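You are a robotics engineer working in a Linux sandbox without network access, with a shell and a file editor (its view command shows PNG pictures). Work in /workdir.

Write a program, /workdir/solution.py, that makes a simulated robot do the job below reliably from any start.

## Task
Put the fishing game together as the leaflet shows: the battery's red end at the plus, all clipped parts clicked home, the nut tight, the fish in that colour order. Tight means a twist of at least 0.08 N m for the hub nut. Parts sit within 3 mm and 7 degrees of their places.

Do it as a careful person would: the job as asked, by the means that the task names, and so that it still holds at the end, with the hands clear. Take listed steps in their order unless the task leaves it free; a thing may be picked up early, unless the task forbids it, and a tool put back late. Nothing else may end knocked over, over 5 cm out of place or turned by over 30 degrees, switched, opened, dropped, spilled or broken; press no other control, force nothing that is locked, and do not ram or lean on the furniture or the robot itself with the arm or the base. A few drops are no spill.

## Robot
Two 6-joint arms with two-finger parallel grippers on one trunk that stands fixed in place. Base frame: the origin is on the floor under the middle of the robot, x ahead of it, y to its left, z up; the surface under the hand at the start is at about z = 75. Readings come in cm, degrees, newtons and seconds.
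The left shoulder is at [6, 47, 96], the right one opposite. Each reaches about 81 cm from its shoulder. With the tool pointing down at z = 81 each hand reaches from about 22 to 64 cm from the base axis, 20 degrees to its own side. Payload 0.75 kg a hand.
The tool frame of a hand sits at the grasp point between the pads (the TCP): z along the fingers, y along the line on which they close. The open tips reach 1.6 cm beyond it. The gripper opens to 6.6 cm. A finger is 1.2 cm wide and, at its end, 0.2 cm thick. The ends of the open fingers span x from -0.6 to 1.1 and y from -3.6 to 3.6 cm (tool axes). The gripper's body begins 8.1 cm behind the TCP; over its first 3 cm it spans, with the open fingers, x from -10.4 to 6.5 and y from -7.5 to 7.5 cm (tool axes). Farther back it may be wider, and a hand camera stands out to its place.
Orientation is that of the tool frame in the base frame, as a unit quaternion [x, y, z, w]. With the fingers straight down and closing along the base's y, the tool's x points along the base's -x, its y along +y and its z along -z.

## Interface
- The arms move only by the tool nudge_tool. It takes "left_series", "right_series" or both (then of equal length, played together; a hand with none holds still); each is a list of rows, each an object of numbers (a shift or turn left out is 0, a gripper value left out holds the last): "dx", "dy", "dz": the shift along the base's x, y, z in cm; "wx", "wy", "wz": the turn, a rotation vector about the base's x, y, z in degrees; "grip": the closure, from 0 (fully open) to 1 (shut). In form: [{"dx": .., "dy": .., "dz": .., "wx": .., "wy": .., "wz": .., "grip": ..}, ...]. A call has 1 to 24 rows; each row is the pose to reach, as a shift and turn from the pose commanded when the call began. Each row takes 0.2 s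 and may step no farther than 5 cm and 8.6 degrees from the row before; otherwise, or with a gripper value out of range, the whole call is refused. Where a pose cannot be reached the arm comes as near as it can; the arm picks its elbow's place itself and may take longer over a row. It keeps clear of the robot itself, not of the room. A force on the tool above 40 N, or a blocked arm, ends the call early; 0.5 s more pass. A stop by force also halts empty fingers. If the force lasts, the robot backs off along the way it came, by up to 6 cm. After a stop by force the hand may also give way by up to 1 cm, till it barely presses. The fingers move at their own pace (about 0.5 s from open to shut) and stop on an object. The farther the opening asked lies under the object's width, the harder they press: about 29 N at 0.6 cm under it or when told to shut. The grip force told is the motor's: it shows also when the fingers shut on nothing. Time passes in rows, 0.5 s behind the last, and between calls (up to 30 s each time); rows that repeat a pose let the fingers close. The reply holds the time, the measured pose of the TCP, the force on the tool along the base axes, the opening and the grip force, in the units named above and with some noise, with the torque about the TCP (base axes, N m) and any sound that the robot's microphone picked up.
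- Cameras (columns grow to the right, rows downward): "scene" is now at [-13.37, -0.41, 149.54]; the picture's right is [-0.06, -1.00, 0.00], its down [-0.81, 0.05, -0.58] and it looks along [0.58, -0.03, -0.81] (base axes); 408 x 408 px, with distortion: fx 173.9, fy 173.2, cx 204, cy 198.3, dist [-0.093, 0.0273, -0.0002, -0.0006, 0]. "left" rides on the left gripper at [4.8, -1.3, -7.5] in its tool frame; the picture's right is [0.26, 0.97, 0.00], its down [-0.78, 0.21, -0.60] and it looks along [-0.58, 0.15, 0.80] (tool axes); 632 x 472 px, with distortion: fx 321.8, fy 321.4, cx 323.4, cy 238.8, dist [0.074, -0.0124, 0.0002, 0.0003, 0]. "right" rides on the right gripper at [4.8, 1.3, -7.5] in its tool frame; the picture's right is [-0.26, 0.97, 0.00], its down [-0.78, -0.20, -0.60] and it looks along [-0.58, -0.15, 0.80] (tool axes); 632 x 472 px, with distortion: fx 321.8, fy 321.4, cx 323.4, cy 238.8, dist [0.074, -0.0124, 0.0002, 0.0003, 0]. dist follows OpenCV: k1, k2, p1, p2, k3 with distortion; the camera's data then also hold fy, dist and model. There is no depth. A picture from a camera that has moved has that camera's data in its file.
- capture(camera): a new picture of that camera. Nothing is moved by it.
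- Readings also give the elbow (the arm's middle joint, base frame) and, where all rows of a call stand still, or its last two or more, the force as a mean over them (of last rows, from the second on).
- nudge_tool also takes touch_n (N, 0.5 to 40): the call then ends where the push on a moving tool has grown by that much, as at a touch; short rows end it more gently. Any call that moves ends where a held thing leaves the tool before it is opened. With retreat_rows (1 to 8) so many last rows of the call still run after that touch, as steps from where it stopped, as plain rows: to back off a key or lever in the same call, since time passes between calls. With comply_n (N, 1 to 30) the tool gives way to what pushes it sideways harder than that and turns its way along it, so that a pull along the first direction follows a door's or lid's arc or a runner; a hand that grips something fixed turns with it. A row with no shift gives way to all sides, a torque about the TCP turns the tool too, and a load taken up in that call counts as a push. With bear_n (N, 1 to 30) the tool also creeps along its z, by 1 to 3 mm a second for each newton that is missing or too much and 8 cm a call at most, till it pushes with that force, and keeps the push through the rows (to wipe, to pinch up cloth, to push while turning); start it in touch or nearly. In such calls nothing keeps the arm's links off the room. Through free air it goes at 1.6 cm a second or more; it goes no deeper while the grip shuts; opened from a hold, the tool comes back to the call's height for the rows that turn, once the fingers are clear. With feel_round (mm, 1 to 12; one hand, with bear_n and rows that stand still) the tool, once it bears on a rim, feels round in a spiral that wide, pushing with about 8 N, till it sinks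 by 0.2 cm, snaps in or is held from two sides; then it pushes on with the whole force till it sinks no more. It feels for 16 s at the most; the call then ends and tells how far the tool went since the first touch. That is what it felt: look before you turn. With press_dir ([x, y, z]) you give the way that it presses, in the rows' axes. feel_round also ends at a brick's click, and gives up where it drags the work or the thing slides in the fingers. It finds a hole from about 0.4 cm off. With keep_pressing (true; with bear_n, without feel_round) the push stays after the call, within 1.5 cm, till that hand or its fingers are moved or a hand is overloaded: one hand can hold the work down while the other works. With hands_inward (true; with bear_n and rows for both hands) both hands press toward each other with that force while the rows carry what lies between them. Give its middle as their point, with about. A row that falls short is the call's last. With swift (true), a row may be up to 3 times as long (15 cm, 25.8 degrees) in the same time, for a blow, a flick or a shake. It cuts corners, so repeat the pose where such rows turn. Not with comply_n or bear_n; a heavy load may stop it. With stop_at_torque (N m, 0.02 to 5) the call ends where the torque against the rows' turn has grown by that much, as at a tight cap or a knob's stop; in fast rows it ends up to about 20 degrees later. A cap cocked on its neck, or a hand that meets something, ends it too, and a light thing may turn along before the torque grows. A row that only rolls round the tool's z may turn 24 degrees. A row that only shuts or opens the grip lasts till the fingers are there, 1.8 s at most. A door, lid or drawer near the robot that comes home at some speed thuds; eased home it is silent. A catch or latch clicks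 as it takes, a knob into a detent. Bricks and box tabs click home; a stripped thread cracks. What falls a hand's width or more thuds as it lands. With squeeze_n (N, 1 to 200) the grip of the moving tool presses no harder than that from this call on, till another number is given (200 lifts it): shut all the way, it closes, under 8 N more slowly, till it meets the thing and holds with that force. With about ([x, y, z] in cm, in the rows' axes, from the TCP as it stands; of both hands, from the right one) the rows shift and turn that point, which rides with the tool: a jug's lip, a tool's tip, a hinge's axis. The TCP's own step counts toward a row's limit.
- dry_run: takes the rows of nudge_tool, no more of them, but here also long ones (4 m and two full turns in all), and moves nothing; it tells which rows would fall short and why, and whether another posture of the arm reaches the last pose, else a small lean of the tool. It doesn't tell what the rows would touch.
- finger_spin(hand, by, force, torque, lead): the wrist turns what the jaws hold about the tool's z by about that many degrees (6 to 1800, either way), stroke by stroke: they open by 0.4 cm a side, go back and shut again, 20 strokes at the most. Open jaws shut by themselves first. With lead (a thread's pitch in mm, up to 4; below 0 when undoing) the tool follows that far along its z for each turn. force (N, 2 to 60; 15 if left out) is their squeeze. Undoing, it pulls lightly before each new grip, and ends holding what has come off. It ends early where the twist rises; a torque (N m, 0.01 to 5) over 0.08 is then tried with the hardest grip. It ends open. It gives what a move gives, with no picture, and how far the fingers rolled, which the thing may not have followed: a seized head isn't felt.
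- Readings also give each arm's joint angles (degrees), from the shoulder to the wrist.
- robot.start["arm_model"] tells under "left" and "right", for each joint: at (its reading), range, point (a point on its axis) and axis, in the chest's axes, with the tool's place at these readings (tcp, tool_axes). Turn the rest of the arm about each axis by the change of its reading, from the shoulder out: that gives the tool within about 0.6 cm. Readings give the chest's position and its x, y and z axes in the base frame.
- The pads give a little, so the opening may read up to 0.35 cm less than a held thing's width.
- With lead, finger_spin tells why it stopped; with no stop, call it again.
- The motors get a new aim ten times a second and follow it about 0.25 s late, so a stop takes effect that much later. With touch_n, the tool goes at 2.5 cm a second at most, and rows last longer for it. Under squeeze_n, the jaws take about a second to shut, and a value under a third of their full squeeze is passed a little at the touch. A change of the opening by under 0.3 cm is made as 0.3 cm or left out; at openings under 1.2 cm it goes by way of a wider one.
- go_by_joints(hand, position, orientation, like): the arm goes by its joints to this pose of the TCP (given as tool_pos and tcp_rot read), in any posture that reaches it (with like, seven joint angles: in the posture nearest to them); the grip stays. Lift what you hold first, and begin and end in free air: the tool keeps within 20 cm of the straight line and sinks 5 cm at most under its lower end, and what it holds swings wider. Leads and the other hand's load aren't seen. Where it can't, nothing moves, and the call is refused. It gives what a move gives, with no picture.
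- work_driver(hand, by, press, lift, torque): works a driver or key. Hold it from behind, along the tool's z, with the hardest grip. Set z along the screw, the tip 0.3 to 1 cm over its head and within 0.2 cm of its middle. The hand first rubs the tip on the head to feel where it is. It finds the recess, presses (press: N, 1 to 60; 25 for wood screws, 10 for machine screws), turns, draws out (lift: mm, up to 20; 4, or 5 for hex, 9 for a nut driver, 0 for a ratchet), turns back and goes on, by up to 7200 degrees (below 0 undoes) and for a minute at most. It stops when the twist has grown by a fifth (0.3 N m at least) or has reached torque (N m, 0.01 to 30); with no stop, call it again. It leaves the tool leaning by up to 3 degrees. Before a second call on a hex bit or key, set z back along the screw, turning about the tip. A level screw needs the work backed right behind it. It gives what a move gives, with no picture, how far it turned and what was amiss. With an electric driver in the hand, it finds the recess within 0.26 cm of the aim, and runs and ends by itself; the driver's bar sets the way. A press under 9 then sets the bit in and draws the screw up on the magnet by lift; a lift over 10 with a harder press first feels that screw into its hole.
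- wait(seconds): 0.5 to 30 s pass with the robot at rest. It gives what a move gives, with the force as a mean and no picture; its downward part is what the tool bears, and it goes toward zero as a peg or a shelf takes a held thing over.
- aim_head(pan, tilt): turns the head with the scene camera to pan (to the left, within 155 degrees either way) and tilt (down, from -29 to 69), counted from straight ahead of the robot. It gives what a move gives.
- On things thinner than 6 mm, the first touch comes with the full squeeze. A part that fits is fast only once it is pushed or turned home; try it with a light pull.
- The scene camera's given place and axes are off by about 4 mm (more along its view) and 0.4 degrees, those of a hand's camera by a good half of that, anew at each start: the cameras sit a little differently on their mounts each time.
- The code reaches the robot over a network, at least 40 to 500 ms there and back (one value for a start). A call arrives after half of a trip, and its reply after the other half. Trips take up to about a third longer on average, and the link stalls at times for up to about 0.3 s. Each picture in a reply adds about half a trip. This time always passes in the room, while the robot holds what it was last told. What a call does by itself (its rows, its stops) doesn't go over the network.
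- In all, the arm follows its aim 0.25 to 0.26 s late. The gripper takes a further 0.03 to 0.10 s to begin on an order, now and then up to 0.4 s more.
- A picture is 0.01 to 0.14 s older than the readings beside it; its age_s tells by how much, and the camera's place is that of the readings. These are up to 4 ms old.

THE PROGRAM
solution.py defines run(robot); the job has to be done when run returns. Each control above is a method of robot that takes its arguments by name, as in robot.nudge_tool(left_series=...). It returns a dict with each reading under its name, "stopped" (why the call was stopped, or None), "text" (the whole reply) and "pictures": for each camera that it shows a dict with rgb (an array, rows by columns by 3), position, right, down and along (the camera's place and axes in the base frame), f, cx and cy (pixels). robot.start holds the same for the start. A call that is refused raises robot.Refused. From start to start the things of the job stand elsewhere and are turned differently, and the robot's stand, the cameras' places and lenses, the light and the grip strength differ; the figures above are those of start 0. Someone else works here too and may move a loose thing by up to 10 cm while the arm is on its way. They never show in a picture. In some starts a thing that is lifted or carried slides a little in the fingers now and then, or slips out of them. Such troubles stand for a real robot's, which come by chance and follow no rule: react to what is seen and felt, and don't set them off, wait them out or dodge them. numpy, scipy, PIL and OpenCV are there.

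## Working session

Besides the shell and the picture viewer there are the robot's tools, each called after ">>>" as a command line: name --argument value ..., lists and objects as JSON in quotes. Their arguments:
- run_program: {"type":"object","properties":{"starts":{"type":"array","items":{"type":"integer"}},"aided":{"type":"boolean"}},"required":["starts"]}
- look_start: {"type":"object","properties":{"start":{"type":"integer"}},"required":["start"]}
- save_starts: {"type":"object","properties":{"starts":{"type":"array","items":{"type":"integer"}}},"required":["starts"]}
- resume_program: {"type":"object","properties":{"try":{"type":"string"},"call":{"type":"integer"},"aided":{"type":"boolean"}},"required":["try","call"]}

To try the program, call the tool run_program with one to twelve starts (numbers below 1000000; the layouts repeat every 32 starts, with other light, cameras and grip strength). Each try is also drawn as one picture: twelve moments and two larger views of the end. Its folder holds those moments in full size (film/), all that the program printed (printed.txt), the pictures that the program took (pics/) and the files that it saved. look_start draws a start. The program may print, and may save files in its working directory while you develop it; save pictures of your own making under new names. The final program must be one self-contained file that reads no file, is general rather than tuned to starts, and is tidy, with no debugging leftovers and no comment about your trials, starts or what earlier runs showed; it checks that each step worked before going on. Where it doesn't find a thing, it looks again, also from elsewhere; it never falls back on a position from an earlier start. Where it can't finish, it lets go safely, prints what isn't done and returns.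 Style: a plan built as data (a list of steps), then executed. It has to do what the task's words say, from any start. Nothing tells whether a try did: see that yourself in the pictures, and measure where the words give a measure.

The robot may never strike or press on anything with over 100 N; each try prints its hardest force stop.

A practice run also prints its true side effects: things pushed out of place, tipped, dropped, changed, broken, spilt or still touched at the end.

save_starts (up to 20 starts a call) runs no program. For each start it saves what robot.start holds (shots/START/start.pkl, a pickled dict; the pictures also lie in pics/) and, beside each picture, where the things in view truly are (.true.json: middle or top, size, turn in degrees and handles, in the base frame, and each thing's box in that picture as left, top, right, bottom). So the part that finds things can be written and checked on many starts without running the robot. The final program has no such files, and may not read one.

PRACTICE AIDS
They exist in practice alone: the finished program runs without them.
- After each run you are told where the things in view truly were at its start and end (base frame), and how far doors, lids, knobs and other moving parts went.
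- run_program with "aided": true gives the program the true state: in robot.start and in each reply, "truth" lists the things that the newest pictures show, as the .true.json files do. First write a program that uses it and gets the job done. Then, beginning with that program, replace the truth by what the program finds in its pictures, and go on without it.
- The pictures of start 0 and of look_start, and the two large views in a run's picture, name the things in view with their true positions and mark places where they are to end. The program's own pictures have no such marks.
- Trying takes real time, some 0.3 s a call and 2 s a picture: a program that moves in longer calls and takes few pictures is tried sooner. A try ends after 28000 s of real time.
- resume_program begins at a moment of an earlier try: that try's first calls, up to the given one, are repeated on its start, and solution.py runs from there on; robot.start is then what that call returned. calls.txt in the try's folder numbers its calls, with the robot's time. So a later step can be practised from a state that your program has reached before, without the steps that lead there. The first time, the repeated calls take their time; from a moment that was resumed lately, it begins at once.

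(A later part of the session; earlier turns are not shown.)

```bash
cd /workdir && cat src/b_shapes.py src/c_vision.py
```

```text
# ---------------------------------------------------------------- the things, in cm
# The work frame has its origin on the table under the middle of the blue base, x away from the robot and z up.

WOOD, BLUE, LABEL, RED, YELLOW, WHITE, ORANGE, GREEN, LIME, TEAL, CREAM, STEEL, BLACK, MOUTH, HOLLOW = range(15)
BOARD_TOP, BAY_FLOOR, BASE_TOP = 1.4, 2.2, 3.4
SPINDLE = np.array([0, 3.8, 0])
POND_HOLES = 6 * heading((np.arange(9) * 40 - 90) * DEG)


def rounded_box(low, high, radius, paint):
    ball = ring_points([(radius * np.sin(a), radius * np.cos(a)) for a in np.arange(-90, 91, 30) * DEG], sides=12)
    inner = itertools.product(*zip(np.add(low, radius), np.subtract(high, radius)))
    return Solid(np.concatenate([ball + corner for corner in inner]).round(6), paint)


def block(x, y, half_x, half_y, zs, paint):
    return box((x - half_x, x + half_x), (y - half_y, y + half_y), zs, paint)


def base_wing(side, p):
    arc = (p[2] * heading(np.linspace(0, 90, 9) * DEG)[:, :2] + [p[0] - p[2], p[1] - p[2]])
    outline = np.r_[arc, arc * [1, -1], [[p[3], p[1]], [p[3], -p[1]]]]
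    return Solid([(side * x, y, z) for x, y in outline for z in (BOARD_TOP, BASE_TOP)], BLUE)


def rod_clips(x):
    for y, inner, outer, floor in ((-8.7, .65, .92, 4.0), (-4.3, .65, .92, 4.0), (5.8, .31, .55, 4.3)):
        yield block(x, y, inner, .3, (BASE_TOP, floor), BLUE)
        for side in (-1, 1):
            yield box((x + side * inner, x + side * outer), (y - .3, y + .3), (BASE_TOP, 4.9), BLUE)


def base_shape(p=(10.37, 13.46, 3, 2.75, -4.4, -12.8, -7, -4, -12.5, -5.5, 1.0, -10.9, .55, .5)):
    return Shape([
        base_wing(1, p), base_wing(-1, p),
        box((-p[3], p[3]), (p[4], p[1]), (BOARD_TOP, BASE_TOP), BLUE),
        box((-p[3], p[3]), (-p[1], p[5]), (BOARD_TOP, BASE_TOP), BLUE),
        box((-p[3], p[3]), (p[5], p[4]), (BOARD_TOP, BAY_FLOOR), BLUE),
        box(p[6:8], p[8:10], (BASE_TOP - .01, BASE_TOP + .004), LABEL),
        block(*p[10:14], (BAY_FLOOR - .01, BAY_FLOOR + .004), RED),
    ], spacing=.25)


BASE = base_shape()
FITTINGS = Shape([
    lathe([(BASE_TOP, 1.4), (3.5, 1.4)], BLUE, SPINDLE),
    lathe([(3.5, .39), (6.3, .39)], BLUE, SPINDLE),
    lathe([(6.3, .3), (7.6, .3)], STEEL, SPINDLE),
    *rod_clips(-9.2), *rod_clips(9.2),
    *[block(x, y, .25, .25, (BAY_FLOOR, 3.6), BLUE) for x in (-2.45, 2.45) for y in (-5.15, -12.55)],
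    block(5.5, -9.3, .5, 1.1, (BASE_TOP, 3.42), BLACK), block(5.5, -8.7, .35, .35, (BASE_TOP, 3.9), WHITE),
])
BOARD = Shape([
    box((-15.3, 13.5), (-35, 35), (0, BOARD_TOP), WOOD),
    box((.5, 12.7), (-31.9, -17.3), (BOARD_TOP, 2.2), WOOD),
    *[block(x, y, .9, .25, (BOARD_TOP, 2.5), WOOD) for x in (-10, -13.6) for y in (-18.3, -28.2, -32.5)],
    *[block(x, 25, .25, 1, (BOARD_TOP, 2.6), WOOD) for x in (-8.3, -11.85)],
], spacing=.5)


# Room kept free for the leaflet and for the toys behind the board.
CLUTTER = Shape([
    Solid([(x, y, z) for x, z in ((15.5, 0), (23, 26), (42, 26), (42, 0)) for y in (16.5, 62)], WHITE),
    box((15, 30), (-13, 1), (0, 9), GREEN), box((18, 30), (-24, -13), (0, 4.5), HOLLOW),
    box((29, 42), (-55, 17), (0, 11), HOLLOW),
], spacing=5)
PLATFORM = Shape([box((-30, 18.5), (-75, 75), (79, 83.4), BLACK)], spacing=10)


def fish_shape(paint, p=(1.17, 1.29, .65, 1.24, .93, -.46, .91, .56)):
    return Shape([
        lathe([(p[5], p[4]), (0, p[3]), (p[2], p[1]), (1.2, (p[0] + p[1]) / 2 + .03), (1.7, p[0])], paint),
        lathe([(-1.7, p[6] - .15), (-1.55, p[6]), (p[5], p[6])], paint),
        disc(p[7], 1.7, MOUTH),
    ])


def motor_shape(p=(-.3, .9, .3, -1.35, -2, .15, .33, 1.4, .12, 1.1)):
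    return Shape([
        box((-p[9], p[9]), (p[0], 2), (-1.35, p[2]), CREAM),
        rounded_box((-p[1], p[4], p[3]), (p[1], p[0], p[5]), p[6], STEEL),
        lathe([(p[2], p[8]), (1.35, p[8])], STEEL, (0, p[7], 0), sides=12),
    ])


def cog_shape(p=(1.05, 0.03, .59, .23, 1.31, .05, .15)):
    bar = [(a * r, b * w, z) for r, w in ((p[4], p[5]), (p[0] - .03, p[6])) for a in (-1, 1) for b in (-1, 1)
           for z in (-.6, p[1])]
    return Shape([lathe([(-.6, p[0]), (p[1], p[0])], ORANGE), lathe([(p[1], p[2]), (.6, p[2])], ORANGE),
                  *[Solid(bar @ turn(Z * k * 22.5 * DEG), ORANGE) for k in range(8)],
                  disc(p[3], .6, HOLLOW), disc(p[3], -.596, HOLLOW)], spacing=.1)


def nut_shape(p=(1.29, -.41, .78, .35, .35)):
    return Shape([lathe([(p[1], p[0]), (.7, p[0])], WHITE), lathe([(-.7, p[2]), (p[1], p[2])], WHITE),
                  disc(p[3], .7, HOLLOW), disc(p[4], -.696, HOLLOW)], spacing=.1)


def battery_shape(p=(.7, 1.0, 2.35, -2.46)):
    return Shape([lathe([(p[3], p[0]), (p[1], p[0])], BLACK), lathe([(p[1], p[0]), (p[2], p[0])], RED)])


def rod_shape(p=(.6, -2.35, .25, 4.2, 5.6, 7.65, .44)):
    return Shape([
        lathe([(-8.6, p[0]), (p[1], p[0])], ORANGE), lathe([(p[1], p[2]), (p[5], p[2])], ORANGE, sides=16),
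        lathe([(p[3], p[2] + .01), (p[4], p[2] + .01)], WHITE, sides=16),
        lathe([(p[5], p[6]), (8.6, p[6])], STEEL, sides=16),
    ], spacing=.2)


def housing_shape(p=(.82, 2.0, 1.29, -1.08, -.82, 1.09, 1.22, -2.6, .89, 2.94, 4.26, 1.0)):
    return Shape([box((-p[9], p[9]), (-p[10], p[10]), (-1, p[11]), GREEN)] + [
        disc(r, p[11], LIME, (x, y, 0)) for x, y, r in np.reshape(p[:9], (3, 3))], spacing=.2)


def turntable_shape(p=(7.7, .28, 7.85, -.3, 1.59, .42, 1.0)):
    return Shape([
        lathe([(p[3], p[0]), (p[1], p[0])], TEAL, sides=72), lathe([(-1.4, p[2]), (p[3], p[2])], TEAL, sides=72),
        lathe([(p[1], p[4]), (1.4, p[4])], TEAL), disc(p[5], 1.4, HOLLOW),
        *[disc(p[6], p[1], HOLLOW, hole) for hole in POND_HOLES],
    ], spacing=.25)


# A finger in the tool frame, by its sections: z, from x, to x, and its two faces beyond half the opening.
FINGER = np.array([(1.6, -.15, .85, 0, .15), (-4.05, -2.15, 2.06, .5, 2.5), (-5.2, -2.6, 2.8, .5, 2.6),
                   (-7.5, -2.6, 2.8, .3, 2.6)])
PAD = np.array([.35, 0, 1.3])
WIDEST = 6.6


def finger_section(z, opening):
    x0, x1, inner, outer = (np.interp(-z, -FINGER[:, 0], column) for column in FINGER.T[1:])
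    return (x0, x1), (opening / 2 + inner, opening / 2 + outer)


def lattice(xs, ys, zs, spacing):
    """Points on the faces of a box."""
    axes = [np.linspace(min(v), max(v), int(np.ceil(np.ptp(v) / spacing)) + 1) for v in (xs, ys, zs)]
    points = np.stack(np.meshgrid(*axes), -1).reshape(-1, 3)
    spread = np.ptp(points, axis=0) > 0
    return points[(((points == points.min(0)) | (points == points.max(0))) & spread).any(1)]


@lru_cache(maxsize=None)
def hand_points(opening):
    """Points on the fingertips, on the rest of the fingers and on the hand behind them."""
    def fingers(heights, spacing):
        points = np.concatenate([lattice(*finger_section(z, opening), [z], spacing) for z in heights])
        return np.r_[points, points * [1, -1, 1]]
    body = [lattice((-2.4, 2.2), (-7.5, 7.5), (-7.5, -10), 2.5), lattice((3, 6.4), (-2.3, 2.3), (-7.4, -9), 2.4),
            lattice((-10.4, -3), (-2.2, 2.2), (-10, -14.5), 2.5), lattice((-3, 3), (-3, 3), (-12, -24), 3)]
    return (fingers((1.6, 1.3, .9, .4, -.2), .45), fingers((-1, -1.9, -2.9, -4, -5.2, -6.4), 1.3),
            np.concatenate(body))


# ---------------------------------------------------------------- pictures

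# Per paint: log(R/G), log(B/G) and log brightness, then how far each of them strays.
PAINTS = np.array([
    (.25, -.55, 4.6, .12, .25, .7), (-.55, .45, 4.6, .22, .15, .7), (.05, -.9, 5.1, .07, .4, .5),
    (1.1, -.1, 4.3, .3, .2, .7), (.15, -1.5, 4.6, .1, .45, .7), (.05, -.1, 5.1, .06, .12, .5),
    (.75, -.85, 4.7, .2, .3, .6), (-.65, -.75, 4.2, .25, .25, .7), (-.3, -.9, 4.6, .15, .25, .6),
    (-.75, 0, 4.8, .25, .1, .6), (.08, -.22, 5.1, .06, .12, .5), (.05, -.1, 4.5, .12, .15, .8),
    (.05, -.05, 3.4, .15, .2, .5), (.5, 0, 4.2, .35, .2, .7), (0, 0, 3.5, .7, .7, .7)])
Outline = namedtuple('Outline', 'points pixels across paints weights')


def colour_features(rgb):
    logs = np.log(np.asarray(rgb, np.float32) + 8)
    return np.stack([logs[..., 0] - logs[..., 1], logs[..., 2] - logs[..., 1], logs.mean(-1)], -1)


def likeness(features, paint):
    """From 1 for the very colour of a paint down to 0."""
    model = PAINTS[paint].astype(np.float32)
    distance = (((features - model[..., :3]) / model[..., 3:]) ** 2).sum(-1)
    return 1 / (1 + (distance / 7) ** 3)


@lru_cache(maxsize=3)
def straightening(fx, fy, cx, cy, dist, size):
    matrix = np.array([[fx, 0, cx], [0, fy, cy], [0, 0, 1]])
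    return cv2.initUndistortRectifyMap(matrix, np.array(dist), None, matrix, size, cv2.CV_32FC2)[0]


def camera_pose(shot):
    return pose(shot['position'], Rotation.from_matrix(np.c_[shot['right'], shot['down'], shot['along']]).as_matrix())


class View:
    """A picture without distortion, and the pose of its camera."""

    def __init__(self, shot, where):
        self.where = where
        self.focal = np.array([shot['f'], shot.get('fy', shot['f'])])
        self.centre = np.array([shot['cx'], shot['cy']])
        self.size = shot['rgb'].shape[1::-1]
        lookup = straightening(*self.focal, *self.centre, tuple(shot.get('dist', [0] * 5)), self.size)
        self.image = cv2.remap(np.ascontiguousarray(shot['rgb']), lookup, None, cv2.INTER_CUBIC)
        self.open = np.zeros(shot['rgb'].shape[:2], np.uint8)
        self.open[3:-3, 3:-3] = 1
        self.open = cv2.remap(self.open, lookup, None, cv2.INTER_NEAREST)
        self.cast_off = np.zeros(3, np.float32)

    def project(self, points):
        local = (points - self.where[:3, 3]) @ self.where[:3, :3]
        return local[..., :2] / np.maximum(local[..., 2:], .3) * self.focal + self.centre

    def rays(self, pixels):
        return unit(np.c_[(pixels - self.centre) / self.focal, np.ones(len(pixels))]) @ self.where[:3, :3].T

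    def shows(self, pixels):
        column, row = np.clip(pixels + .5, 0, np.subtract(self.size, 1)).astype(int).T
        return (self.open[row, column] > 0).T

    def colours(self, pixels):
        grid = pixels.reshape(len(pixels), -1, 2).astype(np.float32)
        return cv2.remap(self.image, grid, None, cv2.INTER_LINEAR).reshape(*pixels.shape[:-1], 3).astype(np.float32)

    def features(self, rgb):
        return colour_features(rgb) - self.cast_off

    def outline(self, shape, where, others=(), most=260):
        """Where edges of the shape should show, and which paints lie on their two sides."""
        eye = self.where[:3, 3]
        facing = np.einsum('nki,ni->nk', shape.normals, (eye - where[:3, 3]) @ where[:3, :3] - shape.points) > 0
        chosen = np.flatnonzero((facing[:, 0] != facing[:, 1]) | (facing[:, 0] & shape.creased))
        points = carry(where, shape.points[chosen])
        pixels = self.project(points)
        along = self.project(points + shape.tangents[chosen] @ where[:3, :3].T * .01) - pixels
        keep = np.flatnonzero(self.shows(pixels))
        keep = keep[np.linspace(0, len(keep) - 1, min(len(keep), most)).astype(int)]
        points, pixels, along = points[keep], pixels[keep], along[keep]
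        across = unit(along[:, ::-1] * [1, -1])
        probes = np.concatenate([pixels - 1.5 * across, pixels + 1.5 * across, pixels])
        depth, paint, normal = cast([(shape, where), *others], eye, self.rays(probes))
        depth, paint, normal = np.minimum(depth, 1e3).reshape(3, -1), paint.reshape(3, -1), normal.reshape(3, -1, 3)
        distance = norm(points - eye)
        marked = (paint[0] != paint[1]) | ((normal[0] * normal[1]).sum(1) < .8) | (abs(depth[0] - depth[1]) > 1)
        keep = marked & (depth[2] > distance - .06) & (paint[:2].max(0) >= 0)
        weights = np.minimum(norm(along) * distance / self.focal[0] * 100, 1)
        return Outline(points[keep], pixels[keep], across[keep], paint[:2, keep].T, weights[keep])

    def search(self, outline, reach):
        """Offsets of the edges found across each outline point, and how well each one suits its paints."""
        steps = np.arange(-reach - 3, reach + 4)
        line = outline.pixels[:, None] + steps[:, None] * outline.across[:, None]
        aside = 1.3 * outline.across[:, None, ::-1] * [1, -1]
        rgb = (self.colours(line - aside) + self.colours(line) + self.colours(line + aside)) / 3
        change = norm(rgb[:, 4:-1] - rgb[:, 2:-3]), norm(rgb[:, 3:-2] - rgb[:, 1:-4]), norm(rgb[:, 5:] - rgb[:, 3:-2])
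        middle, before, after = change
        offsets = steps[3:-2] + (after - before) / np.maximum(2 * (2 * middle - before - after), 1e-3)
        contrast = (middle / (4 + .07 * rgb[:, 3:-2].mean(-1))) ** 2
        features = self.features(rgb)
        sides = features[:, 1:-4], features[:, 5:]
        first, second = outline.paints[:, :1], outline.paints[:, 1:]
        suits = 1
        for side, paint, other in ((sides[0], first, second), (sides[1], second, first)):
            own, foreign = likeness(side, paint), likeness(side, other)
            suits = suits * np.where(paint < 0, 1 - .7 * foreign, .03 + .97 * own)
        peak = (middle > before) & (middle >= after) & self.shows(line[:, 3:-2])
        return offsets, peak * suits * contrast / (2 + contrast)

    def slopes(self, outline, about):
        """Pixels that each edge moves per shift and turn (about a point) of the shape."""
        local = (outline.points - self.where[:3, 3]) @ self.where[:3, :3]
        flat = outline.across * self.focal / local[:, 2:]
        pull = np.c_[flat, -(flat * local[:, :2]).sum(1) / local[:, 2]] @ self.where[:3, :3].T
        return np.c_[pull, np.cross(outline.points - about, pull)]


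Fit = namedtuple('Fit', 'where score firmness')


def fit_pose(shape, start, views, leeway, reaches=(10, 5, 3), others=(), most=260):
    """Draw the shape's edges onto those in the views. leeway: how far it may stray, as a 6 x 6 covariance."""
    where, stiffness = start, np.linalg.inv(leeway)
    for reach in reaches:
        seen = [(view, outline) for view in views for outline in [view.outline(shape, where, others, most)]
                if len(outline.points)]
        if not seen:
            return Fit(where, 0., np.zeros((6, 6)))
        slopes = np.concatenate([view.slopes(outline, where[:3, 3]) for view, outline in seen])
        weights = np.concatenate([outline.weights for _, outline in seen])
        offsets, evidence = map(np.concatenate, zip(*[view.search(outline, reach) for view, outline in seen]))
        home = np.r_[start[:3, 3] - where[:3, 3], turn_vector(start[:3, :3] @ where[:3, :3].T)]
        step = np.zeros(6)
        for blur in np.geomspace(reach / 2, max(reach / 6, .8), 5):
            pull = evidence * np.exp(-.5 * ((offsets - (slopes @ step)[:, None]) / blur) ** 2)
            total = pull.sum(1) + 1e-9
            weighted = slopes.T * (weights * total / (total + .1) / blur ** 2 / 4)
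            firmness = weighted @ slopes
            step = np.linalg.solve(firmness + stiffness, weighted @ ((pull * offsets).sum(1) / total) + stiffness @ home)
        where = shifted(spun(where, step[3:]), step[:3])
    return Fit(where, float(pull.max(1) @ weights / (weights.sum() + 5)), firmness)


def leeway(shift, angle):
    return np.diag(np.r_[np.broadcast_to(shift, 3), np.broadcast_to(angle, 3) * DEG] ** 2)
```

```bash
cd /workdir && cat src/d_arm.py src/f_bench.py
```

```text
# ---------------------------------------------------------------- room to move in

class Terrain:
    """The height of everything on the table, widened by several margins."""
    CELL, CORNER, SIZE = .1, np.array([-28., -62.]), (700, 1240)
    MARGINS = .1, .4, 1.3

    def __init__(self, bodies, ground=None):
        self.heights = np.zeros(self.SIZE, np.float32) if ground is None else ground.heights.copy()
        for shape, where in bodies:
            for solid in shape.solids:
                self.add(solid, where)
        self.widened = {}

    def add(self, solid, where):
        corners = (carry(where, solid.corners)[:, :2] - self.CORNER) / self.CELL
        low = np.clip(np.floor(corners.min(0)), 0, self.SIZE).astype(int)
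        high = np.clip(np.ceil(corners.max(0)) + 1, 0, self.SIZE).astype(int)
        xs, ys = (np.arange(low[k], high[k]) * self.CELL + self.CORNER[k] - where[k, 3] for k in (0, 1))
        top, bottom = np.full((len(xs), len(ys)), 99.), np.full((len(xs), len(ys)), -99.)
        for (a, b, c), d in zip(solid.planes[:, :3] @ where[:3, :3].T, solid.planes[:, 3]):
            level = (.03 - d - a * xs[:, None] - b * ys) / (c if abs(c) > 1e-4 else 1e-4)
            top, bottom = (np.minimum(top, level), bottom) if c > -1e-4 else (top, np.maximum(bottom, level))
        patch = self.heights[low[0]:high[0], low[1]:high[1]]
        np.maximum(patch, np.where(top >= bottom, top + where[2, 3] - .03, 0), out=patch)

    def height(self, points, level=None):
        if level is not None and level not in self.widened:
            across = 2 * round(self.MARGINS[level] / self.CELL) + 1
            self.widened[level] = cv2.dilate(self.heights, cv2.getStructuringElement(cv2.MORPH_ELLIPSE, (across,) * 2))
        cells = np.clip((points[..., :2] - self.CORNER) / self.CELL + .5, 0, np.subtract(self.SIZE, 1)).astype(int)
        return (self.heights if level is None else self.widened[level])[cells[..., 0], cells[..., 1]]

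    def headroom(self, poses, points, level):
        points = carry(poses, points)
        return (points[..., 2] - self.height(points, level)).min(-1)

    def hand_room(self, poses, opening, extra=0):
        """How far the hand is above what lies under it; extra widens the margins."""
        parts = zip(hand_points(round(opening, 1)), (0, .3, 1))
        return np.min([self.headroom(poses, points, min(level + extra, 2)) - spare
                       for level, (points, spare) in enumerate(parts)], 0)


# ---------------------------------------------------------------- the arms

UPPER_ARM, FOREARM, HAND = np.array([5.955, 0, 30]), 30., 20.
LONGEST = norm(UPPER_ARM) + FOREARM
JOINT_RANGE = np.array([(-170, 170), (-95, 67), (26, 170), (-160, 160), (12, 119), (-169, 169)]) * DEG
CAMERA_MOUNTS = {1: twisted(np.array([4.77, -1.27, -7.5, -.544, -.419, 1.264])),
                 -1: twisted(np.array([4.77, 1.27, -7.52, -.449, -.583, 1.76]))}
# How far the joints' zeros, the shoulder and the camera's mount may be off at first.
ERROR_SPREAD = np.r_[np.array([1, 1, 1, 3, 3, 3]) * DEG, 2, 2, 1, np.array([.6, .6, 3]) * DEG,
                     .2, .2, .5, np.array([.2, .2, .2]) * DEG]


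def about(axis, angles):
    out = np.zeros(np.shape(angles) + (3, 3))
    a, b = (axis + 1) % 3, (axis + 2) % 3
    out[..., axis, axis] = 1
    out[..., a, a] = out[..., b, b] = np.cos(angles)
    out[..., b, a] = np.sin(angles)
    out[..., a, b] = -out[..., b, a]
    return out


def forward(q):
    """The tool's pose, seen from the shoulder."""
    q = np.moveaxis(q, -1, 0)
    upper = about(2, q[0]) @ about(1, q[1])
    fore = upper @ about(1, q[2] - np.pi / 2)
    hand = fore @ about(0, q[3]) @ about(1, q[4]) @ about(0, q[5])
    return pose(upper @ UPPER_ARM + fore[..., 0] * FOREARM + hand[..., 0] * HAND, hand @ about(1, np.pi / 2))


def backward(tool):
    """Joint angles for tool poses seen from the shoulder; the elbow is straight where they are out of reach."""
    wrist = tool[..., :3, 3] - HAND * tool[..., :3, 2]
    a, b, c = norm(UPPER_ARM), FOREARM, np.minimum(norm(wrist), LONGEST - 1e-6)
    rise = np.arctan2(wrist[..., 2], norm(wrist[..., :2])) + np.arccos(np.clip((a * a + c * c - b * b) / (2 * a * c), -1, 1))
    crook = np.arctan2(UPPER_ARM[0], UPPER_ARM[2])
    q0, q1 = np.arctan2(wrist[..., 1], wrist[..., 0]), np.pi / 2 - rise - crook
    q2 = np.pi - np.arccos(np.clip((a * a + b * b - c * c) / (2 * a * b), -1, 1)) + crook
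    w = about(1, np.pi / 2 - q1 - q2) @ about(2, -q0) @ tool[..., :3, :3] @ about(1, -np.pi / 2)
    return np.stack([q0, q1, q2, np.arctan2(w[..., 1, 0], -w[..., 2, 0]), np.arccos(np.clip(w[..., 0, 0], -1, 1)),
                     np.arctan2(w[..., 0, 1], w[..., 0, 2])], -1)


def in_range(q):
    return ((q > JOINT_RANGE[:, 0]) & (q < JOINT_RANGE[:, 1])).all(-1)


def lag(q, direction):
    """How far the soft joints stay behind their command: by weight, and by friction against their direction."""
    slope = q[..., 1] + q[..., 2] - np.pi / 2
    elbow = (UPPER_ARM[0] * np.cos(q[..., 1]) + UPPER_ARM[2] * np.sin(q[..., 1])) / 30
    fore = np.cos(slope)
    hand = (fore * np.cos(q[..., 4]) - np.sin(slope) * np.cos(q[..., 3]) * np.sin(q[..., 4])) / 3
    shoulder, nothing = 3 * elbow + 2 * fore + hand, np.zeros_like(fore)
    roll = -fore * np.sin(q[..., 3]) * np.sin(q[..., 4]) / 3
    bend = (fore * np.cos(q[..., 3]) * np.cos(q[..., 4]) - np.sin(slope) * np.sin(q[..., 4])) / 3
    weight = np.stack([nothing, .1 + .25 * shoulder, .35 * (2 * fore + hand), 1.2 * roll, 1.2 * bend, nothing], -1)
    friction = np.array([.25, .07, .42, .1, .1, .3]) + shoulder[..., None] * np.array([0, .19, 0, 0, 0, 0])
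    return (friction * direction - weight) * DEG


def tool_rotation(yaw, lean=0., sway=0.):
    """Fingers down with the camera toward the robot, then leaning away from the camera, sideways, and turned."""
    return about(2, yaw) @ about(1, -lean) @ about(0, sway) @ np.diag([-1., 1, -1])


class Arm:
    """One arm: where its hand truly is in the work frame, and how to get it somewhere."""

    def __init__(self, robot, name, stand):
        self.robot, self.name = robot, name
        self.side = 1 if name == 'left' else -1
        self.shoulder = np.array([6, 47 * self.side, 96.])
        self.stand = stand @ pose(self.shoulder)
        self.set_errors(np.zeros(18))
        self.sightings, self.biases = [], [np.zeros(3)]
        self.read(robot.start)
        self.direction = np.zeros(6)
        self.aim = self.angles + lag(self.angles, self.direction)

    def set_errors(self, errors):
        self.errors = errors
        self.frame = self.stand @ twisted(errors[6:12])
        self.mount = CAMERA_MOUNTS[self.side] @ twisted(errors[12:])

    def read(self, reply):
        self.reply = reply
        self.told = pose(reply[self.name + '_tool_pos'] - self.shoulder,
                         Rotation.from_quat(reply[self.name + '_tcp_rot']).as_matrix())
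        self.angles = backward(shifted(self.told, -np.median(self.biases[-15:], 0)))
        self.opening = reply[self.name + '_width']

    def tool_at(self, angles):
        return self.frame @ forward(angles + self.errors[:6])

    def angles_for(self, tool):
        return backward(inverse(self.frame) @ tool) - self.errors[:6]

    @property
    def tool(self):
        return self.tool_at(self.angles)

    def call(self, control, **arguments):
        try:
            self.read(getattr(self.robot, control)(**arguments))
        except self.robot.Refused as refusal:
            raise Trouble(f'{control} was refused: {refusal}') from None
        return self.reply

    def follow(self, path, grips=None, **options):
        """Send the joints along a path of rows, each commanded ahead by the joints' lag."""
        directions, last = [], self.angles
        for angles in path:
            moving = abs(angles - last) > .03 * DEG
            self.direction = np.where(moving, np.sign(angles - last), self.direction)
            last = np.where(moving, angles, last)
            directions.append(self.direction)
        aims = path + lag(path, np.array(directions))
        for first in range(0, len(path), 24):
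            origin, rows = forward(self.aim), []
            for k, aim in enumerate(forward(aims[first:first + 24]), first):
                step = np.r_[aim[:3, 3] - origin[:3, 3], turn_vector(aim[:3, :3] @ origin[:3, :3].T) / DEG]
                rows.append(dict(zip(('dx', 'dy', 'dz', 'wx', 'wy', 'wz'), step.tolist())))
                if grips is not None:
                    rows[-1]['grip'] = float(np.broadcast_to(grips, len(path))[k])
            self.call('nudge_tool', **{self.name + '_series': rows}, **options)
            self.aim = aims[first + len(rows) - 1]
            if self.reply['stopped']:
                self.aim = self.angles + lag(self.angles, self.direction)
                return False
        return True

    def paced(self, corners, stride=3.5):
        """Rows along a line through these joint angles, easing in and out."""
        corners = np.array(corners)
        shares = np.linspace(0, len(corners) - 1, 20 * len(corners))

        def along(at):
            return np.stack([np.interp(at, np.arange(len(corners)), column) for column in corners.T], -1)

        tools = forward(along(shares))
        turns = Rotation.from_matrix(tools[1:, :3, :3] @ tools[:-1, :3, :3].transpose(0, 2, 1)).magnitude()
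        effort = np.maximum(norm(np.diff(tools[:, :3, 3], axis=0)) / stride, turns / (6.3 * DEG))
        effort = np.r_[0, np.cumsum(effort + 1e-9)]
        count = int(effort[-1] + 2.5)
        speeds = np.minimum(np.minimum(np.arange(1, count + 1) / 1.5, np.arange(count, 0, -1) / 2.5), 1)
        return along(np.interp(np.cumsum(speeds) / speeds.sum() * effort[-1], effort, shares))

    def raised(self, angles, height):
        """The same hand higher up, drawn in as far as the reach demands."""
        tool = shifted(forward(angles), Z * height)
        wrist = tool[:3, 3] - HAND * tool[:3, 2]
        excess = norm(wrist[:2]) - np.sqrt(max((LONGEST - 1) ** 2 - wrist[2] ** 2, 1))
        return backward(shifted(tool, -max(excess, 0) * unit(wrist * [1, 1, 0]))) if height else angles

    def travel(self, goal, terrain, load=None, opening=None):
        """Go to these joint angles over everything in the way; load: points of a held thing in the tool frame."""
        def clear(angles):
            tools = self.tool_at(angles)
            room = np.minimum(*(terrain.hand_room(tools, width, 2) for width in (self.opening, opening or self.opening)))
            return (room if load is None else np.minimum(room, terrain.headroom(tools, load, 2))).min() > 1.2

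        lifts = [next((h for h in range(12) if clear(self.raised(end, h))), 12) for end in (self.angles, goal)]
        for extra in (0, 1.5, 3, 5, 8, 12, 18):
            tops = [self.raised(end, lift + extra) for end, lift in zip((self.angles, goal), lifts)]
            if clear(np.linspace(*tops, 40)):
                break
        path = self.paced([self.angles, *tops, goal])
        if not self.follow(path, None if opening is None else 1 - opening / WIDEST):
            raise Trouble(f'the {self.name} arm was stopped on its way: {self.reply["stopped"]}')

    def picture(self):
        shot = self.robot.capture(camera=self.name)['pictures'][self.name]
        told = shifted(camera_pose(shot), -self.shoulder) @ inverse(CAMERA_MOUNTS[self.side])
        if angle_between(told[:3, 2], self.told[:3, 2]) < .15 * DEG:
            self.biases.append(self.told[:3, 3] - told[:3, 3])
        view = View(shot, None)
        view.arm, view.angles = self, backward(told)
        self.place(view)
        view.where, placed = self.mount, view.where
        for side, span in itertools.product((1, -1), zip(FINGER[:-1, 0], FINGER[1:, 0])):
            corners = [(x, side * y, z) for z in span for x, y in itertools.product(*finger_section(z, self.opening))]
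            outline = cv2.convexHull(view.project(np.array(corners)).clip(-4000, 4000).astype(np.int32))
            cv2.fillConvexPoly(view.open, outline, 0)
        view.open, view.where = cv2.erode(view.open, np.ones((7, 7), np.uint8)), placed
        return view

    def place(self, view):
        view.where = self.tool_at(view.angles) @ self.mount

    def sight(self, view, fit):
        """Take in where a picture showed the base, and work out the arm's errors anew."""
        information = fit.firmness @ np.linalg.inv(np.eye(6) + leeway(.02, .03) @ fit.firmness)
        values, vectors = np.linalg.eigh(information)
        self.sightings.append((view.angles, view.where, fit.where, (vectors * np.sqrt(values.clip(0))).T))
        angles, assumed, seen, roots = map(np.array, zip(*self.sightings))

        def misfits(errors):
            self.set_errors(errors)
            expected = assumed @ inverse(self.tool_at(angles) @ self.mount)
            gaps = np.c_[expected[:, :3, 3] - seen[:, :3, 3],
                         turn_vector(expected[:, :3, :3] @ seen[:, :3, :3].transpose(0, 2, 1))]
            return np.r_[(roots @ gaps[..., None]).ravel(), errors / ERROR_SPREAD]

        for loss in ('linear', 'cauchy')[len(angles) > 6:][:1]:
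            result = least_squares(misfits, self.errors, x_scale=ERROR_SPREAD, loss=loss, f_scale=3, max_nfev=8)
        self.set_errors(result.x)
        self.place(view)
        return result

    def viewpoint(self, target, yaw, lean, distance, terrain, sway=0):
        """Joint angles for looking at the target, as nearly as can be from the side asked for."""
        offsets = np.array(list(itertools.product(range(-90, 91, 15), range(-30, 51, 8), (1, .85, 1.15, 1.35, 1.6))))
        tools = pose(rotation=tool_rotation(yaw + offsets[:, 0] * DEG, lean + offsets[:, 1] * DEG, sway))
        cameras = tools @ self.mount
        sight = unit(cameras[:, :3, :3] @ [0, -.3, 1])
        tools = shifted(tools, target - cameras[:, :3, 3] - distance * offsets[:, 2:] * sight)
        angles = self.angles_for(tools)
        cost = (offsets[:, 0] / 30) ** 2 + (offsets[:, 1] / 15) ** 2 + (np.log(offsets[:, 2]) / .2) ** 2
        for k in np.argsort(cost):
            if in_range(angles[k]) and terrain.hand_room(tools[k], WIDEST, 2) > 1.5:
                return angles[k]
        return None

    def bearing(self, point):
        """The direction in which the arm reaches toward a point."""
        offset = point - self.frame[:3, 3]
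        return np.arctan2(offset[1], offset[0])


# ---------------------------------------------------------------- the bench

PARKED = np.array([0, -25, 95, 0, 100, 0]) * DEG
# Looks: x and y of the target, turn from the arm's bearing, lean, sway, distance. The left arm mirrors the first set.
BASE_LOOKS = [(0, -3, -40, 0, 0, 30), (0, -6, 15, -15, 0, 26), (-2, -4, 70, 0, 15, 23), (-4, -4, 125, -20, 0, 22),
              (0, -4, 30, 25, -15, 22), (2, 0, -20, 30, 15, 25), (-4, -3, -75, 15, -15, 21),
              (-6, -2, -125, -15, 0, 22), (-10, -4, -40, -35, 0, 22)]
SIDE_LOOKS = {'right': [(-8, -20, -30, -30, 0, 26), (-6, -36, -20, -25, 0, 28), (2, -30, 60, 5, 0, 27),
                        (14, -27, 20, -10, 0, 27), (9, -33, -50, -10, 0, 28)],
              'left': [(-12, 14, -10, -25, 0, 24), (-6, 26, 30, -30, 0, 28), (-4, 35, -50, 0, 0, 27),
                       (-5, 37, 20, -15, 0, 28)]}


def find_base(shot):
    """The robot's pose in the work frame, roughly, from a picture of the head's camera."""
    view = View(shot, camera_pose(shot))
    xs, ys = np.arange(10, 90, .5), np.arange(-45, 45, .5)
    plane = np.stack(np.meshgrid(xs, ys, [75 + BASE_TOP], indexing='ij'), -1)[:, :, 0]
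    features = view.features(view.colours(view.project(plane)))
    blue, label = likeness(features, BLUE), likeness(features, LABEL)
    patch = np.stack(np.meshgrid(*[np.arange(-20, 20.1, .5)] * 2, [0], indexing='ij'), -1)[:, :, 0]
    best = (.45, None)
    for yaw in np.arange(-30, 31, 3) * DEG:
        local = patch @ turn(Z * yaw)
        inside, near = ((abs(local[..., :2]) < half).all(-1) for half in ([10.4, 13.5], [14, 17]))
        sticker = (abs(local[..., :2] - [-5.5, -9]) < [1.5, 3.5]).all(-1)
        score = (cv2.filter2D(blue, -1, inside / inside.sum() - (near & ~inside) / (near & ~inside).sum())
                 + cv2.filter2D(label, -1, .2 * sticker / sticker.sum()))
        row, column = np.unravel_index(score.argmax(), score.shape)
        if score.max() > best[0]:
            best = score.max(), inverse(pose((xs[row], ys[column], 75), turn(Z * yaw)))
    return best[1]


class Bench:
    """The two arms, and what they know of the things on the table."""

    def __init__(self, robot):
        self.robot = robot
        stand = find_base(robot.start['pictures']['scene'])
        self.arms = [Arm(robot, name, stand) for name in ('right', 'left')]
        self.fixed = [(BOARD, np.eye(4)), (BASE, np.eye(4)), (FITTINGS, np.eye(4))]
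        self.ground = Terrain(self.fixed + [(CLUTTER, np.eye(4)), (PLATFORM, stand)])
        self.views = []

    def other(self, arm):
        return self.arms[arm is self.arms[0]]

    def park(self, arm, terrain):
        if abs(arm.angles - PARKED).max() > 3 * DEG:
            arm.travel(PARKED, terrain)

    def check_base(self, view):
        """Tune the arm's errors on the base, as far as the picture shows it."""
        count = len(view.arm.sightings)
        spread, reaches = ((leeway(4, 5), (60, 30, 15, 8, 4, 3)) if count < 3 else
                           (leeway(1.5, 2), (30, 15, 8, 4, 3)) if count < 7 else (leeway(.5, .8), (8, 4, 3)))
        fit = fit_pose(BASE, np.eye(4), [view], spread, reaches, self.fixed[2:], 500)
        print(view.arm.name, count, round(fit.score, 2), twist_of(fit.where).round(3), file=LOG)
        if fit.score > .2:
            view.arm.sight(view, fit)

    def survey(self):
        terrain = Terrain([(Shape([box((-18, 28), (-55, 50), (0, 6), WOOD)], 20), np.eye(4))], self.ground)
        for arm in self.arms:
            self.park(self.other(arm), terrain)
            mirror = np.array([1, 0, -1, 1, -1, 1] if arm.name == 'left' else [1] * 6)
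            for x, y, yaw, lean, sway, distance in [*BASE_LOOKS * mirror, *SIDE_LOOKS[arm.name]]:
                target = np.array([x, y, 2])
                angles = arm.viewpoint(target, arm.bearing(target) + yaw * DEG, lean * DEG, distance, terrain, sway * DEG)
                if angles is not None:
                    arm.travel(angles, terrain)
                    self.views.append(arm.picture())
                    self.check_base(self.views[-1])
        self.park(arm, terrain)
        for view in self.views:
            view.arm.place(view)
```

```bash
cd /workdir && cat tools.py rec.py lay.py solution.py build.py
```

```text
import os
os.environ.setdefault('OPENBLAS_NUM_THREADS','1')
import pickle,sys,time
import lib
from lib import *
from mont import grid,plot
np.set_printoptions(precision=3,suppress=True,linewidth=170)
def overlay(view,bodies,centre=None,half=None,out=400,others=(),most=2000,gamma=.65,rot=True):
    if centre is None: A=np.array([[1.,0,0],[0,1,0]]); size=view.size
    else:
        u=view.project(np.array(centre,float)); d=norm(np.array(centre)-view.where[:3,3]); s=out/(2*half*view.focal[0]/d); A=np.array([[s,0,out/2-s*u[0]],[0,s,out/2-s*u[1]]]); size=(out,out)
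    im=cv2.warpAffine(view.image,A,size,flags=cv2.INTER_CUBIC); im=(im/255.)**gamma; im=np.ascontiguousarray((im/max(np.percentile(im,99.5),.3)).clip(0,1)*255).astype(np.uint8)
    for shape,where in bodies:
        o=view.outline(shape,where,others,most)
        for p in o.pixels@A[:,:2].T+A[:,2]: cv2.circle(im,(int(round(p[0])),int(round(p[1]))),0 if centre is None else 1,(255,0,255),-1)
    return im
def oldviews(idx=None):
    import kin
    V=pickle.load(open('/workdir/v/VB.pkl','rb')); MK=cv2.imread('/workdir/v/mask.png',0); MK={'left':MK[:,:632],'right':MK[:,632:]}; out=[]
    for h,p,C in (V if idx is None else [V[i] for i in idx]):
        v=View(p,C); v.open&=(cv2.remap(MK[h],straightening(*v.focal,*v.centre,tuple(p['dist']),v.size),None,0)>0).astype(np.uint8); v.hand=h; out.append(v)
    return out
def fit_shape(builder,p0,items,sig=.1,iters=4,reach=3,free=None,pose_sig=(.3,5)):
    """items: list of [pose, views]; refines the parameters and the poses together"""
    from scipy.spatial import cKDTree
    p0=np.array(p0,float); p=p0.copy(); n=len(p); free=range(n) if free is None else free
    for it in range(iters):
        H=np.eye(n)/sig**2; g=(p0-p)/sig**2; res=[]
        for item in items:
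            S=builder(p,*item[2:]); alt={k:builder(p+.02*np.eye(n)[k],*item[2:]) for k in free}
            item[0]=fit_pose(S,item[0],item[1],leeway(*pose_sig),(reach+2,reach,reach),most=600).where; J=[];r=[];w=[]
            for v in item[1]:
                o=v.outline(S,item[0],(),900)
                if len(o.points)<5: continue
                off,ev=v.search(o,reach); pull=ev*np.exp(-.5*(off/(reach/2))**2); k=pull.argmax(1); i=np.arange(len(k)); Jp=np.zeros((len(k),n))
                key=lambda q:np.c_[q.points*10,np.abs(q.across)*3]
                for j,A in alt.items():
                    a=v.outline(A,item[0],(),5000); d,m=cKDTree(key(a)).query(key(o)); dd=((a.pixels[m]-o.pixels)*a.across[m]).sum(1)*np.sign((a.across[m]*o.across).sum(1))/.02
                    Jp[:,j]=np.where((d<2)&(abs(dd)<1.6*v.focal[0]/norm(o.points-v.where[:3,3])),dd,0)
                J.append(np.c_[Jp,v.slopes(o,item[0][:3,3])]); r.append(off[i,k]); w.append(pull[i,k]*o.weights)
            J,r,w=map(np.concatenate,(J,r,w)); A=(J.T*w)@J; b=(J.T*w)@r; A[n:,n:]+=np.linalg.inv(leeway(*pose_sig)); K=A[:n,n:]@np.linalg.inv(A[n:,n:])
            H+=A[:n,:n]-K@A[n:,:n]; g+=b[:n]-K@b[n:]; res.append(np.sqrt((w*r*r).sum()/w.sum()))
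        p+=np.linalg.solve(H,g)
    print('p',p,'\n sd',np.sqrt(np.diag(np.linalg.inv(H))),'rms',np.round(res,2)); return p
"""development only: record and replay the robot's replies"""
import pickle,cv2,numpy as np,time,copy
def pack(r):
    r=dict(r)
    if r.get('pictures'): r['pictures']={c:{**p,'rgb':cv2.imencode('.png',np.ascontiguousarray(p['rgb']),[cv2.IMWRITE_PNG_COMPRESSION,1])[1]} for c,p in r['pictures'].items()}
    return r
def unpack(r):
    r=dict(r)
    if r.get('pictures'): r['pictures']={c:{**p,'rgb':cv2.imdecode(p['rgb'],1)} for c,p in r['pictures'].items()}
    return r
class Recorder:
    def __init__(s,robot,name='rec.pkl'):
        s._r=robot; s.start=robot.start; s.Refused=robot.Refused; s._f=open(name,'wb'); s.n=0; s.last=robot.start; s.truth={}; s.time=0; s._put('start',{},robot.start)
    def _put(s,n,k,r):
        pickle.dump((n,k,pack(r)),s._f); s._f.flush(); s.time=r.get('time',s.time)
    def __getattr__(s,n):
        def f(**k):
            r=getattr(s._r,n)(**k); s.n+=1; s._put(n,k,r); s.last=r; return r
        return f
def load(run,name='rec.pkl'):
    f=open(f'/workdir/runs/{run}/{name}','rb'); out=[]
    try:
        while True: out.append(pickle.load(f))
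    except (EOFError,pickle.UnpicklingError): return out
class End(BaseException): pass
class Replay:
    class Refused(Exception): pass
    def __init__(s,run): s.L=load(run); s.start=unpack(s.L[0][2]); s.n=0; s.time=0
    def __getattr__(s,n):
        def f(**k):
            s.n+=1
            while s.n<len(s.L) and s.L[s.n][0]!=n and n=='capture': s.n+=1
            if s.n>=len(s.L): raise End
            if s.L[s.n][0]!=n: s.n-=1; return s.last
            r=unpack(s.L[s.n][2]); s.time=r.get('time',s.time)
            if n!='capture': s.last=r
            return r
        return f
import json,pickle,sys,numpy as np
for s in map(int,sys.argv[1:]):
    T=json.load(open(f'shots/{s}/pics/000_scene.true.json'))['things']
    tt=[t for t in T if t['name']=='pond turntable']
    ho=[t for t in T if t['name']=='motor housing']
    o=np.array(tt[0]['centre'])-[45.3,20.5,77.8] if tt else np.array(ho[0]['centre'])-[37.5,-34,77.4]
    out=[]
    for t in T:
        c=np.array(t['centre'])-o
        if t['yaw']==-90 and t['tilt']==0 and 'motor' not in t['name'][-5:] and t['name'] not in('hub nut','drive cog'): continue
        out.append(f"{t['name'].split()[0][0]+t['name'].split()[1][:3]}({c[0]:.0f},{c[1]:.0f},{c[2]:.1f} y{t['yaw']:.0f} t{t['tilt']})")
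    print(s,o.round(1),len(T),' '.join(out))
import sys,os
os.environ['OPENBLAS_NUM_THREADS']='1'
sys.path.insert(0,'/workdir')
import lib,rec,time
from lib import *
def run(robot):
    np.set_printoptions(suppress=True,precision=3,linewidth=170)
    robot=rec.Recorder(robot); lib.LOG=open('log.txt','w',buffering=1); t=time.process_time()
    b=Bench(robot); b.survey()
    for a in b.arms: print(a.name,a.errors,file=lib.LOG)
    print('cpu',round(time.process_time()-t),'sim',robot.time)
import glob,sys
out=sys.argv[1] if len(sys.argv)>1 else 'lib.py'
open('/workdir/'+out,'w').write(''.join(open(f).read() for f in sorted(glob.glob('/workdir/src/*.py'))).rstrip()+'\n')
```

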